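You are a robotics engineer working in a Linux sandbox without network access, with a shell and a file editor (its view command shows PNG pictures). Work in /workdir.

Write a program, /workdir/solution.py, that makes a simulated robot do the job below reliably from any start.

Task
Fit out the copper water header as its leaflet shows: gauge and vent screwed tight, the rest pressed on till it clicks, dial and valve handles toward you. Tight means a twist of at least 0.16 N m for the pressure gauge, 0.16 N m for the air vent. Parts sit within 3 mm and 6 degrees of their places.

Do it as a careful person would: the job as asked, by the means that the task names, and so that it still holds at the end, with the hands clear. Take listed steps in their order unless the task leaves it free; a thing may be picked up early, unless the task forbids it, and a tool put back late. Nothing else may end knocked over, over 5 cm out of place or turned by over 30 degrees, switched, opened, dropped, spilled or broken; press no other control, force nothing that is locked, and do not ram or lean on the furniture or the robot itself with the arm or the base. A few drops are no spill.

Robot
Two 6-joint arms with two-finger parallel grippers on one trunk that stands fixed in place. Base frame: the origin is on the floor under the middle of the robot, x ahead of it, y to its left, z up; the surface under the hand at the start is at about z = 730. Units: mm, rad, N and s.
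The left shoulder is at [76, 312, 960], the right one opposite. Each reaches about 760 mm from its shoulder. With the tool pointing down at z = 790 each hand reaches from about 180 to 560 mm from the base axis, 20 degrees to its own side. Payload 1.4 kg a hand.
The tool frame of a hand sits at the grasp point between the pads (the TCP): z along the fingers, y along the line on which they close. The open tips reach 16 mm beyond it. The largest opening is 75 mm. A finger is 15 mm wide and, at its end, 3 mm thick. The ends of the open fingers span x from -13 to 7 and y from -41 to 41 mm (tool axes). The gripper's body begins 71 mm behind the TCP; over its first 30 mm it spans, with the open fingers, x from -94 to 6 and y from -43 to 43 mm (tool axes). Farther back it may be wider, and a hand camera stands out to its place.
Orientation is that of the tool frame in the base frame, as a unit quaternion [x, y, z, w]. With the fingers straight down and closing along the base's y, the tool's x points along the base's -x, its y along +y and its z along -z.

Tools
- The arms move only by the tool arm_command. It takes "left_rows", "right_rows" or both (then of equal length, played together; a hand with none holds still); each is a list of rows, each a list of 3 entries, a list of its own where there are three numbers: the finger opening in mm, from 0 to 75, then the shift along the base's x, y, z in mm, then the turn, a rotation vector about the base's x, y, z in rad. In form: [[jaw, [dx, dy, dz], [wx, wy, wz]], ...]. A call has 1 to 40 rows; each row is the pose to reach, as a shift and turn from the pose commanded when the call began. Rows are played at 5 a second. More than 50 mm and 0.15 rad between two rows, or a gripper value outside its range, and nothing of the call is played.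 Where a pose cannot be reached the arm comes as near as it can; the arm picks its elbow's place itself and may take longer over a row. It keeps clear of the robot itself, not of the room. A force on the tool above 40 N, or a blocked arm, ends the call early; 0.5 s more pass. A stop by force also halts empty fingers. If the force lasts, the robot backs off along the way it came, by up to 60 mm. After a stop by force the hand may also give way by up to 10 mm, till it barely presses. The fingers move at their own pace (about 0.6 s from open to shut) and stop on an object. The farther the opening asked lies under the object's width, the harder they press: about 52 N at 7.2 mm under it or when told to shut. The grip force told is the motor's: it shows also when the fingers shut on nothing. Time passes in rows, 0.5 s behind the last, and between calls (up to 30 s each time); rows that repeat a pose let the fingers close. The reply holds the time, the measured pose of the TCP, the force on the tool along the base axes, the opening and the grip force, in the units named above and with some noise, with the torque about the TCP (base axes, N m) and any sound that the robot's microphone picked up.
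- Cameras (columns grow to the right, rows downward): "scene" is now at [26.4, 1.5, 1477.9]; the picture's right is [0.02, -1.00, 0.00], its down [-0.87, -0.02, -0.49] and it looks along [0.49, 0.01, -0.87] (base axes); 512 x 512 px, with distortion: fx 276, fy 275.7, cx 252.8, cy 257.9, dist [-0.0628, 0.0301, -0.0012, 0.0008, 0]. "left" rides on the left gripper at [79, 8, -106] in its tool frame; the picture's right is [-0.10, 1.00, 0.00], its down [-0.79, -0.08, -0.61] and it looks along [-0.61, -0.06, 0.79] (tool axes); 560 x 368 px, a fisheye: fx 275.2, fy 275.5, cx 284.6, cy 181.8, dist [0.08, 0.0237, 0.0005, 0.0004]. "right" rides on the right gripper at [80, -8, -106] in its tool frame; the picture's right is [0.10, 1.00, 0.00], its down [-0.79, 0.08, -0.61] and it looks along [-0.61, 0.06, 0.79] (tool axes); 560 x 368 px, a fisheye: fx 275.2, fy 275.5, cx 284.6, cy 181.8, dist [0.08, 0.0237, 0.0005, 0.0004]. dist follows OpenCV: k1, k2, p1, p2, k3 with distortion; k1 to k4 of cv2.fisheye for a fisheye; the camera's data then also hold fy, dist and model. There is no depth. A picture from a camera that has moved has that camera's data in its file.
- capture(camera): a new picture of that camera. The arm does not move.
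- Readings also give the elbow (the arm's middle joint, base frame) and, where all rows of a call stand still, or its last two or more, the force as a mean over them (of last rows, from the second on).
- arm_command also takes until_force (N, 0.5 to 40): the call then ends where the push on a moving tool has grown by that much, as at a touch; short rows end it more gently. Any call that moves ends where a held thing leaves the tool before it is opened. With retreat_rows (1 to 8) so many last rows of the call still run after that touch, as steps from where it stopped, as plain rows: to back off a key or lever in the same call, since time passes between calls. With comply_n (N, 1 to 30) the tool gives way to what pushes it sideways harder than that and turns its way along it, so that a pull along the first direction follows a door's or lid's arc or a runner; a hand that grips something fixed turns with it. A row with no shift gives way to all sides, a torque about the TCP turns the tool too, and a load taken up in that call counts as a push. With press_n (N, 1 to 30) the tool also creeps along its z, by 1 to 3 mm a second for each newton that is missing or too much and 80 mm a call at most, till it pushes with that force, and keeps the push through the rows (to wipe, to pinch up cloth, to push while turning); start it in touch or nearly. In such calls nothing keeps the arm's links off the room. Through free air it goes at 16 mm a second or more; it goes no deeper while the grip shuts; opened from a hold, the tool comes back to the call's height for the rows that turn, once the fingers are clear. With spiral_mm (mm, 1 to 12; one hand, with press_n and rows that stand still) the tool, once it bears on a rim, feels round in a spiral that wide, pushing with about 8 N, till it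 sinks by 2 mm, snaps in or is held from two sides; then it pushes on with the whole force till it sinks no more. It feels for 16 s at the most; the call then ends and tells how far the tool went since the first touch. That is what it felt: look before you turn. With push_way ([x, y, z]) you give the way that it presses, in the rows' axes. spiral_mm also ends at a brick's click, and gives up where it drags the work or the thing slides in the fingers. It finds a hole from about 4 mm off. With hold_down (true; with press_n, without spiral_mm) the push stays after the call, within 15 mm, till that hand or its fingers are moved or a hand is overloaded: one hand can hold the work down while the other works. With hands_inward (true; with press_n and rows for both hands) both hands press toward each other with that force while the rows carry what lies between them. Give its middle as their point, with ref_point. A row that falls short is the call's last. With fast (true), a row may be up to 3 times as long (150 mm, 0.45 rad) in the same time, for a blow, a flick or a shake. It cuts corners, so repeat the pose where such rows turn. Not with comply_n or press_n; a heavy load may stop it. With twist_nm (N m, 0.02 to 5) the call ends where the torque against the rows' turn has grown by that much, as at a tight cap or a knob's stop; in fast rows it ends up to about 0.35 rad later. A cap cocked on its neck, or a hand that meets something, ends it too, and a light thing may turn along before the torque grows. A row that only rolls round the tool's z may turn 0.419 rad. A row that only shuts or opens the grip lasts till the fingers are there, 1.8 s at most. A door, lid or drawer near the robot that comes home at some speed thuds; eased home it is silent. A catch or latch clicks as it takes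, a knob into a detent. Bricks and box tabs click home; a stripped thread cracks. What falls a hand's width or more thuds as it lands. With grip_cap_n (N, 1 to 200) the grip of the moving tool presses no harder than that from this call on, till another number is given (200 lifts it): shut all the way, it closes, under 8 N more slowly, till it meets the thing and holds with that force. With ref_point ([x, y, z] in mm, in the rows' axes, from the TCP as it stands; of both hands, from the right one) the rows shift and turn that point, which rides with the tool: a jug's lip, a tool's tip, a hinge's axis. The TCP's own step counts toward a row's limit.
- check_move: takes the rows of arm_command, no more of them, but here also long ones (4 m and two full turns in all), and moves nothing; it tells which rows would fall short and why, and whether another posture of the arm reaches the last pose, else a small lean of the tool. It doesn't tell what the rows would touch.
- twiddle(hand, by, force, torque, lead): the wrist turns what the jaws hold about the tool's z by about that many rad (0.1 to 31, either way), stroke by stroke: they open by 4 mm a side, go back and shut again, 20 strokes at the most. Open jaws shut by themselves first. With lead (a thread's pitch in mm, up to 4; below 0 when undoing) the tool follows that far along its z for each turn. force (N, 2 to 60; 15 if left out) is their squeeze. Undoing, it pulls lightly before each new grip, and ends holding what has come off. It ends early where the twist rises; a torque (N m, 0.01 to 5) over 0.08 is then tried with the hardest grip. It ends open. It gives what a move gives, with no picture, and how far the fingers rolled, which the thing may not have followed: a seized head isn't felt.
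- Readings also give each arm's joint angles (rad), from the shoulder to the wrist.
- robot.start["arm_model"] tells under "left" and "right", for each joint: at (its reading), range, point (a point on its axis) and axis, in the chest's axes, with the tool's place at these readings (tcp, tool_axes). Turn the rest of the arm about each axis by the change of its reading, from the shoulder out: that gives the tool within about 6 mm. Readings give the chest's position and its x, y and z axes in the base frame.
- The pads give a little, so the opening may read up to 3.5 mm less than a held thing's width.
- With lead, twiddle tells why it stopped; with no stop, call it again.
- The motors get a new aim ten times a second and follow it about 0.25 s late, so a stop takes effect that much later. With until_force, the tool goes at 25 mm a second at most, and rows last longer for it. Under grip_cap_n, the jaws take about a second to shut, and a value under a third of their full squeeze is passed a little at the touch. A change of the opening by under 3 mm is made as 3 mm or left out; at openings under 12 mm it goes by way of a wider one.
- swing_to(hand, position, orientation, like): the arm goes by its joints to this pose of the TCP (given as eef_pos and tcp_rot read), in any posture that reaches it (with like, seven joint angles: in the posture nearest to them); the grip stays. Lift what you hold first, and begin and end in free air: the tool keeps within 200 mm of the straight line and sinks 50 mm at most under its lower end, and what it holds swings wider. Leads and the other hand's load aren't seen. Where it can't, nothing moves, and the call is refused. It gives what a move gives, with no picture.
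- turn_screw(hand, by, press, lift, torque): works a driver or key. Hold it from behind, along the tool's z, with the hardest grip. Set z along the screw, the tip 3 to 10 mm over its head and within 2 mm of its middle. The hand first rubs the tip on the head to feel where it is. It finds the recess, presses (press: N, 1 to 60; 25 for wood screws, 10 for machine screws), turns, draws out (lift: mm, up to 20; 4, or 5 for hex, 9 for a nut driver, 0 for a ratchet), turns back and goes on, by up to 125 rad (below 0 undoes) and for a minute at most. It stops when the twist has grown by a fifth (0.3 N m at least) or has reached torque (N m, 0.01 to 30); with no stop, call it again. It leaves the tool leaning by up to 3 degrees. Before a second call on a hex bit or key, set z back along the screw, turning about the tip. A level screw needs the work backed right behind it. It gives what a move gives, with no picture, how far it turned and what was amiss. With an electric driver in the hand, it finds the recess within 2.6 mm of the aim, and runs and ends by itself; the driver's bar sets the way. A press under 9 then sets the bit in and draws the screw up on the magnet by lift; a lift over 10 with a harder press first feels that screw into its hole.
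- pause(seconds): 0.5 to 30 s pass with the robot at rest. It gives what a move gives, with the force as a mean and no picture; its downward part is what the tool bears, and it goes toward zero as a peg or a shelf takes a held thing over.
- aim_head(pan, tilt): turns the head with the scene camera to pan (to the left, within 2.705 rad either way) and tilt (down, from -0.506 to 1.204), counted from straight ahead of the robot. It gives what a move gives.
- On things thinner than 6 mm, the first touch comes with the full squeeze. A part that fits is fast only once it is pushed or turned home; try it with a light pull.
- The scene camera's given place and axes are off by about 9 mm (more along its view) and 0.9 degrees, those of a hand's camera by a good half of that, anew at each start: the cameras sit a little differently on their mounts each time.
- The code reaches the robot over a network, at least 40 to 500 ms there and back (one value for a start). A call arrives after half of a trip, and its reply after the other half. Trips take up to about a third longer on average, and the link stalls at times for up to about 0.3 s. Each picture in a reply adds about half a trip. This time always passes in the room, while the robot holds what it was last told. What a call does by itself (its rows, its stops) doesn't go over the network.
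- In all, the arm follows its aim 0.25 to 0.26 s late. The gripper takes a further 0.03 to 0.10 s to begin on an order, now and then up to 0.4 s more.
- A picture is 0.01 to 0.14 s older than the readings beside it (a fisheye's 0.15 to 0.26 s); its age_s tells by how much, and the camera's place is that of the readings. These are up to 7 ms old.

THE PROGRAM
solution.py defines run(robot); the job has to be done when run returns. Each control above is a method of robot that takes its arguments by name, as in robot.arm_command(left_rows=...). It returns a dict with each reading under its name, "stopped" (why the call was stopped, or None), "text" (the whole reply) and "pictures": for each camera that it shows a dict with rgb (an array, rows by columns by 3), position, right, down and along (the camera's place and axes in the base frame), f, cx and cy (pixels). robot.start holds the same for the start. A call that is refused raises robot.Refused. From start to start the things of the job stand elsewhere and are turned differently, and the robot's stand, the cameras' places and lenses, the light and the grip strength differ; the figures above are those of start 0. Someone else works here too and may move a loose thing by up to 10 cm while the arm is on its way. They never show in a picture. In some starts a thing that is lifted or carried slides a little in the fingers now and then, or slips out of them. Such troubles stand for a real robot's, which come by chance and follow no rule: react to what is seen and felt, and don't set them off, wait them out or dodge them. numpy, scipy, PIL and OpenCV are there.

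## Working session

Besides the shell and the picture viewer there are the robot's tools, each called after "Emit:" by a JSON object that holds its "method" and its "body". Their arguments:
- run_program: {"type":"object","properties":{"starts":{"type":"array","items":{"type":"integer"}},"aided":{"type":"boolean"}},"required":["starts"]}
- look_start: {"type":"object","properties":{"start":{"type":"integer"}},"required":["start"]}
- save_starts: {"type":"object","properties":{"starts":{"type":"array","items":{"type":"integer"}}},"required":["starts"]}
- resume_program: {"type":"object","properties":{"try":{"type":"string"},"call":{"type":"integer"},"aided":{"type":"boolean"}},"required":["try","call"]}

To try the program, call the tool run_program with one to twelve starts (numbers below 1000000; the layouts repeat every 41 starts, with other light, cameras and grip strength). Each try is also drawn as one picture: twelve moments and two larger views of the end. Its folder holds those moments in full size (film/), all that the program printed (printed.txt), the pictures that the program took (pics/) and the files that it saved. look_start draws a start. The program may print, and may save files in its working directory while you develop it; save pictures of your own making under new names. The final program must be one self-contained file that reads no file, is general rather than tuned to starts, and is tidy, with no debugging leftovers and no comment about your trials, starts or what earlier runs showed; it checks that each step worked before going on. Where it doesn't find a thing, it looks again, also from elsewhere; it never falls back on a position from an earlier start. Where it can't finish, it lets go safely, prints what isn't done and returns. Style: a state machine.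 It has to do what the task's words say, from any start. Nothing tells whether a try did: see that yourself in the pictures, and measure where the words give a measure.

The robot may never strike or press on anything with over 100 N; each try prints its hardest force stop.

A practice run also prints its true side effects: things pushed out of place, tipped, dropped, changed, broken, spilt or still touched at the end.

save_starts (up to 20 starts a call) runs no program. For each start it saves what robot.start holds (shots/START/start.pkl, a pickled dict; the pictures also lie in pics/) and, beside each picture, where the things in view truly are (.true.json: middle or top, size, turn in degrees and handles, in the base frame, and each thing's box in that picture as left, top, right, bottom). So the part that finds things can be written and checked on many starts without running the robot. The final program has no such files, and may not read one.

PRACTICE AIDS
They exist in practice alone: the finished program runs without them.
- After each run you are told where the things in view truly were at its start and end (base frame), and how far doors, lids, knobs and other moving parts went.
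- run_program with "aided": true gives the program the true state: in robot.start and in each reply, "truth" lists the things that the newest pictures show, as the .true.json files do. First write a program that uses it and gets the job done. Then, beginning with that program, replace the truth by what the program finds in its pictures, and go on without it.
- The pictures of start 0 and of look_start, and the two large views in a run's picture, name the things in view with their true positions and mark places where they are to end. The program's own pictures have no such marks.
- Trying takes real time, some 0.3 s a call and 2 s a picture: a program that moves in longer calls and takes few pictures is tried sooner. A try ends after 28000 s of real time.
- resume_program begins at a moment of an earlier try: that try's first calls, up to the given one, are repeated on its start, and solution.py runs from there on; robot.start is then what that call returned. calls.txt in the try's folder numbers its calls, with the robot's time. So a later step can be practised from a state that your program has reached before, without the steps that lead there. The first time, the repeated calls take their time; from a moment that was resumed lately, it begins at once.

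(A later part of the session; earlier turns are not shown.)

```bash
cd /workdir && md5sum solution.py && ls runs/075_start448 && for s in 448 456; do echo "== $s"; cat runs/075_start$s/printed.txt; grep -n -i -E "stop|force|block" runs/075_start$s/calls.txt | grep -v -i "until_force" | head -20; done; head -5 runs/075_start448/calls.txt
```

```text
2bd54c6986404e1175e309574d51ae73  solution.py
calls.txt
film
film.png
pics
printed.txt
solution.py
== 448
SCREW: the left hand was stopped.
PICK: the fingers didn't get the white valve.
PICK: the white valve isn't where it was.
The header is fitted out.
== 456
PICK: the left hand met something.
The header is fitted out.
1 8.3 s arm_command
2 13.3 s arm_command
3 14.4 s aim_head
4 14.5 s capture
5 23.4 s arm_command
```

View /workdir/runs/075_start448/film.png

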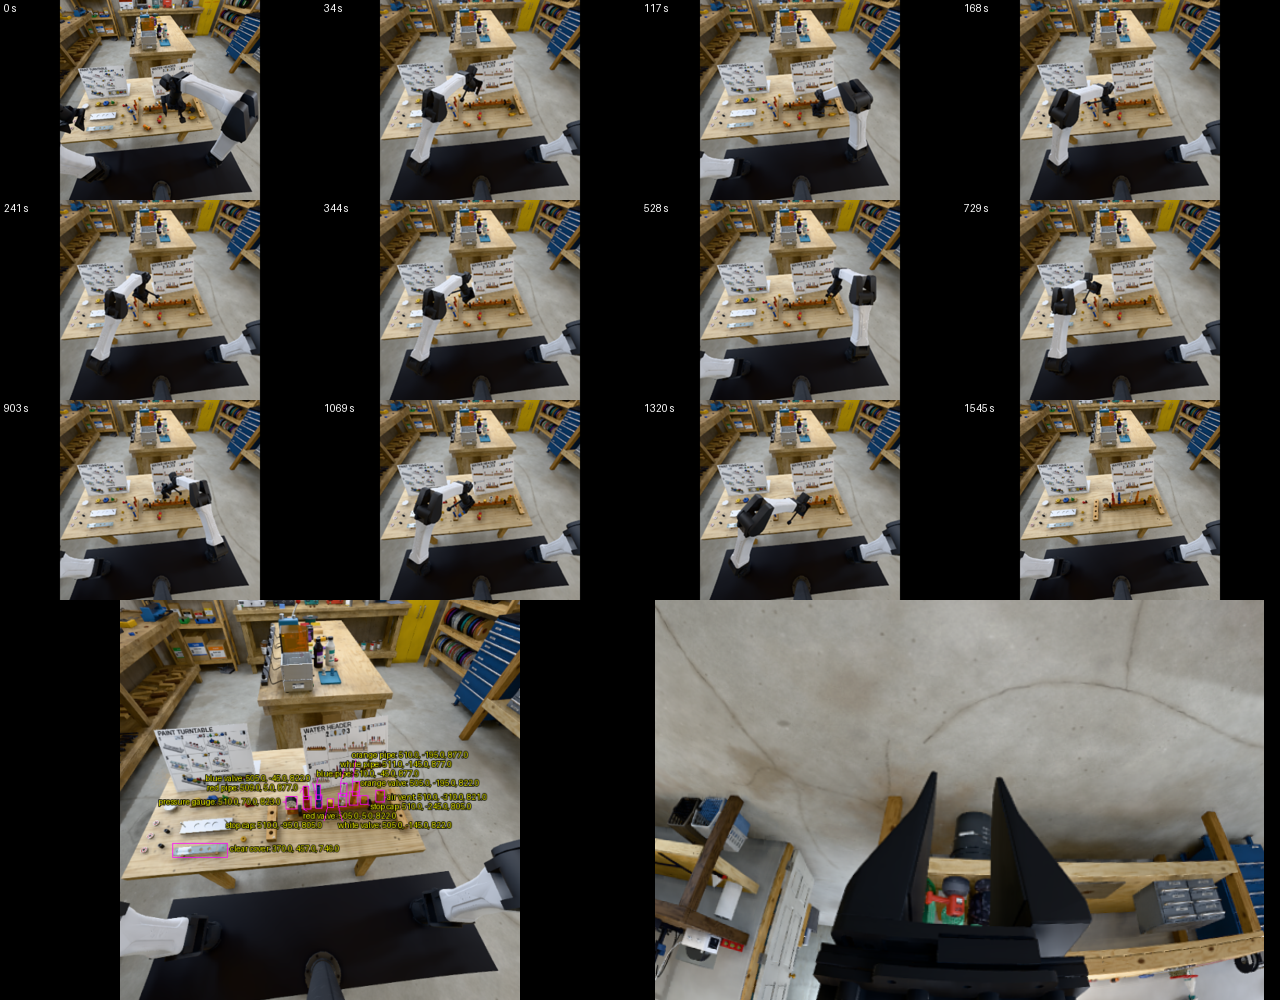

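View /workdir/runs/075_start456/film.png

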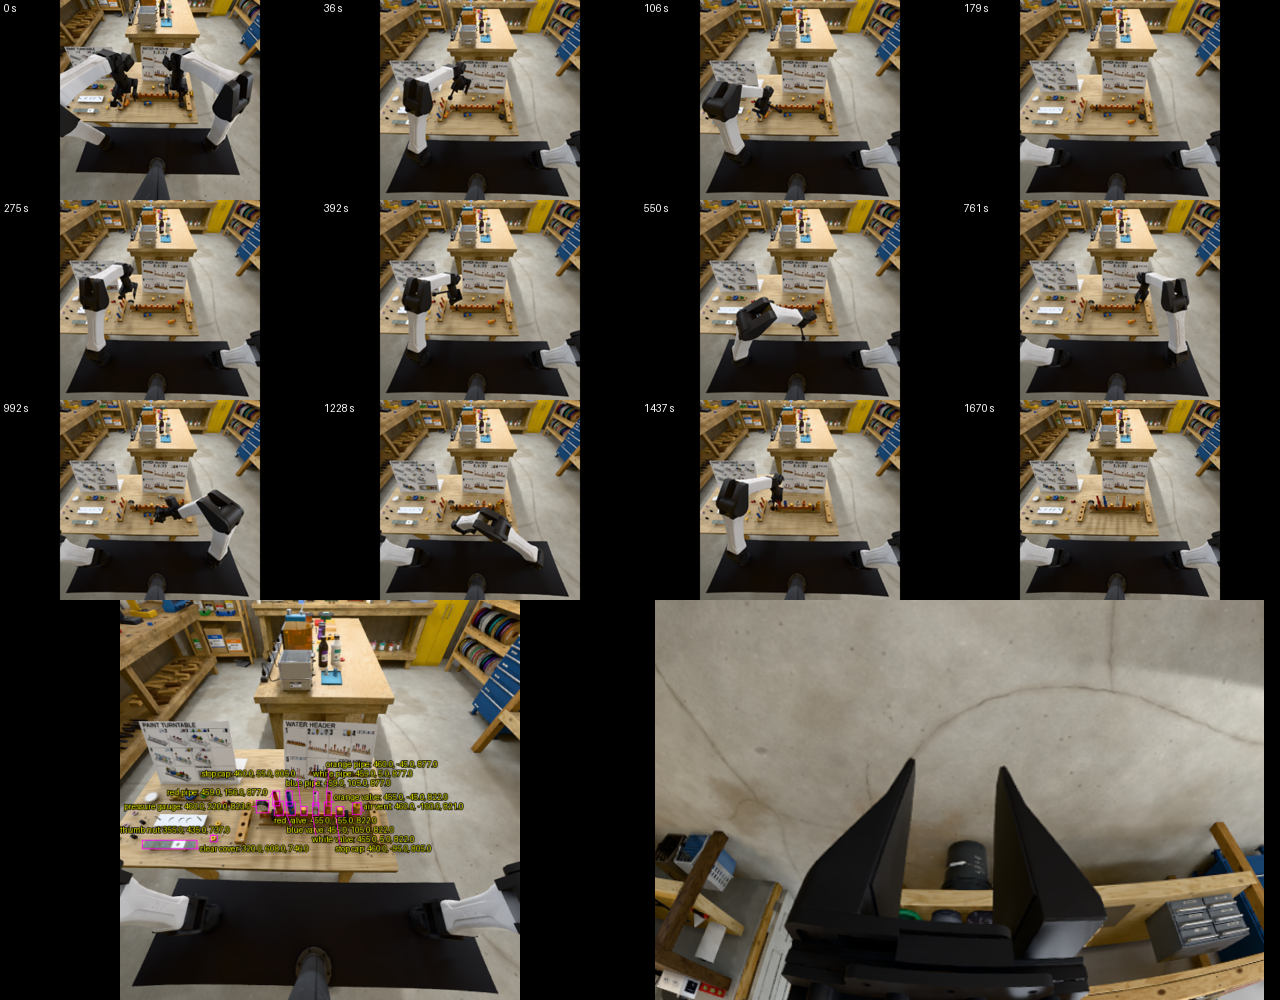

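```bash
cd /workdir && echo "-- imports"; grep -n -E "^\s*(import|from) " solution.py; echo "-- file access / aids / leftovers"; awk 'length<200' solution.py | grep -n -E "\bopen\(|np\.load|np\.save|imread|imwrite|pickle|truth|TODO|DEBUG|breakpoint|[Ss]tart [0-9]+|\btrial|earlier run" | head; echo "-- prints"; grep -n "print(" solution.py; echo "-- same file in all 24 tries"; md5sum runs/073_start*/solution.py runs/075_start*/solution.py | cut -d' ' -f1 | sort | uniq -c; echo "-- messages"; cat runs/073_start*/printed.txt runs/075_start*/printed.txt | sed -E 's/^[A-Z_]+: //; s/the (red|blue|white|orange) (valve|pipe)|the (stop cap|air vent|pressure gauge)/PART/' | sort | uniq -c | sort -rn
```

```text
-- imports
8:import base64
9:import zlib
10:from collections import namedtuple
11:from enum import Enum
12:from functools import lru_cache
14:import cv2
15:import numpy as np
16:from scipy.linalg import block_diag
17:from scipy.spatial import ConvexHull
18:from scipy.spatial.transform import Rotation
-- file access / aids / leftovers
-- prints
2128:        print("The header was not found.")
2611:            print("The arms are not parked: %s." % trouble)
2613:        print("Not done: %s." % ", ".join(left) if left else "The header is fitted out.")
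2621:            print("%s: %s." % (state.name, trouble))
-- same file in all 24 tries
     24 2bd54c6986404e1175e309574d51ae73
-- messages
     24 The header is fitted out.
     10 PART slipped out of the fingers.
      7 PART isn't where it was.
      2 the left hand was stopped.
      1 the outer stop cap isn't where it was.
      1 the left hand met something.
      1 the inner stop cap slipped out of the fingers.
      1 the fingers have no room round PART.
      1 the fingers didn't get PART.
      1 PART sits otherwise in the fingers.
```

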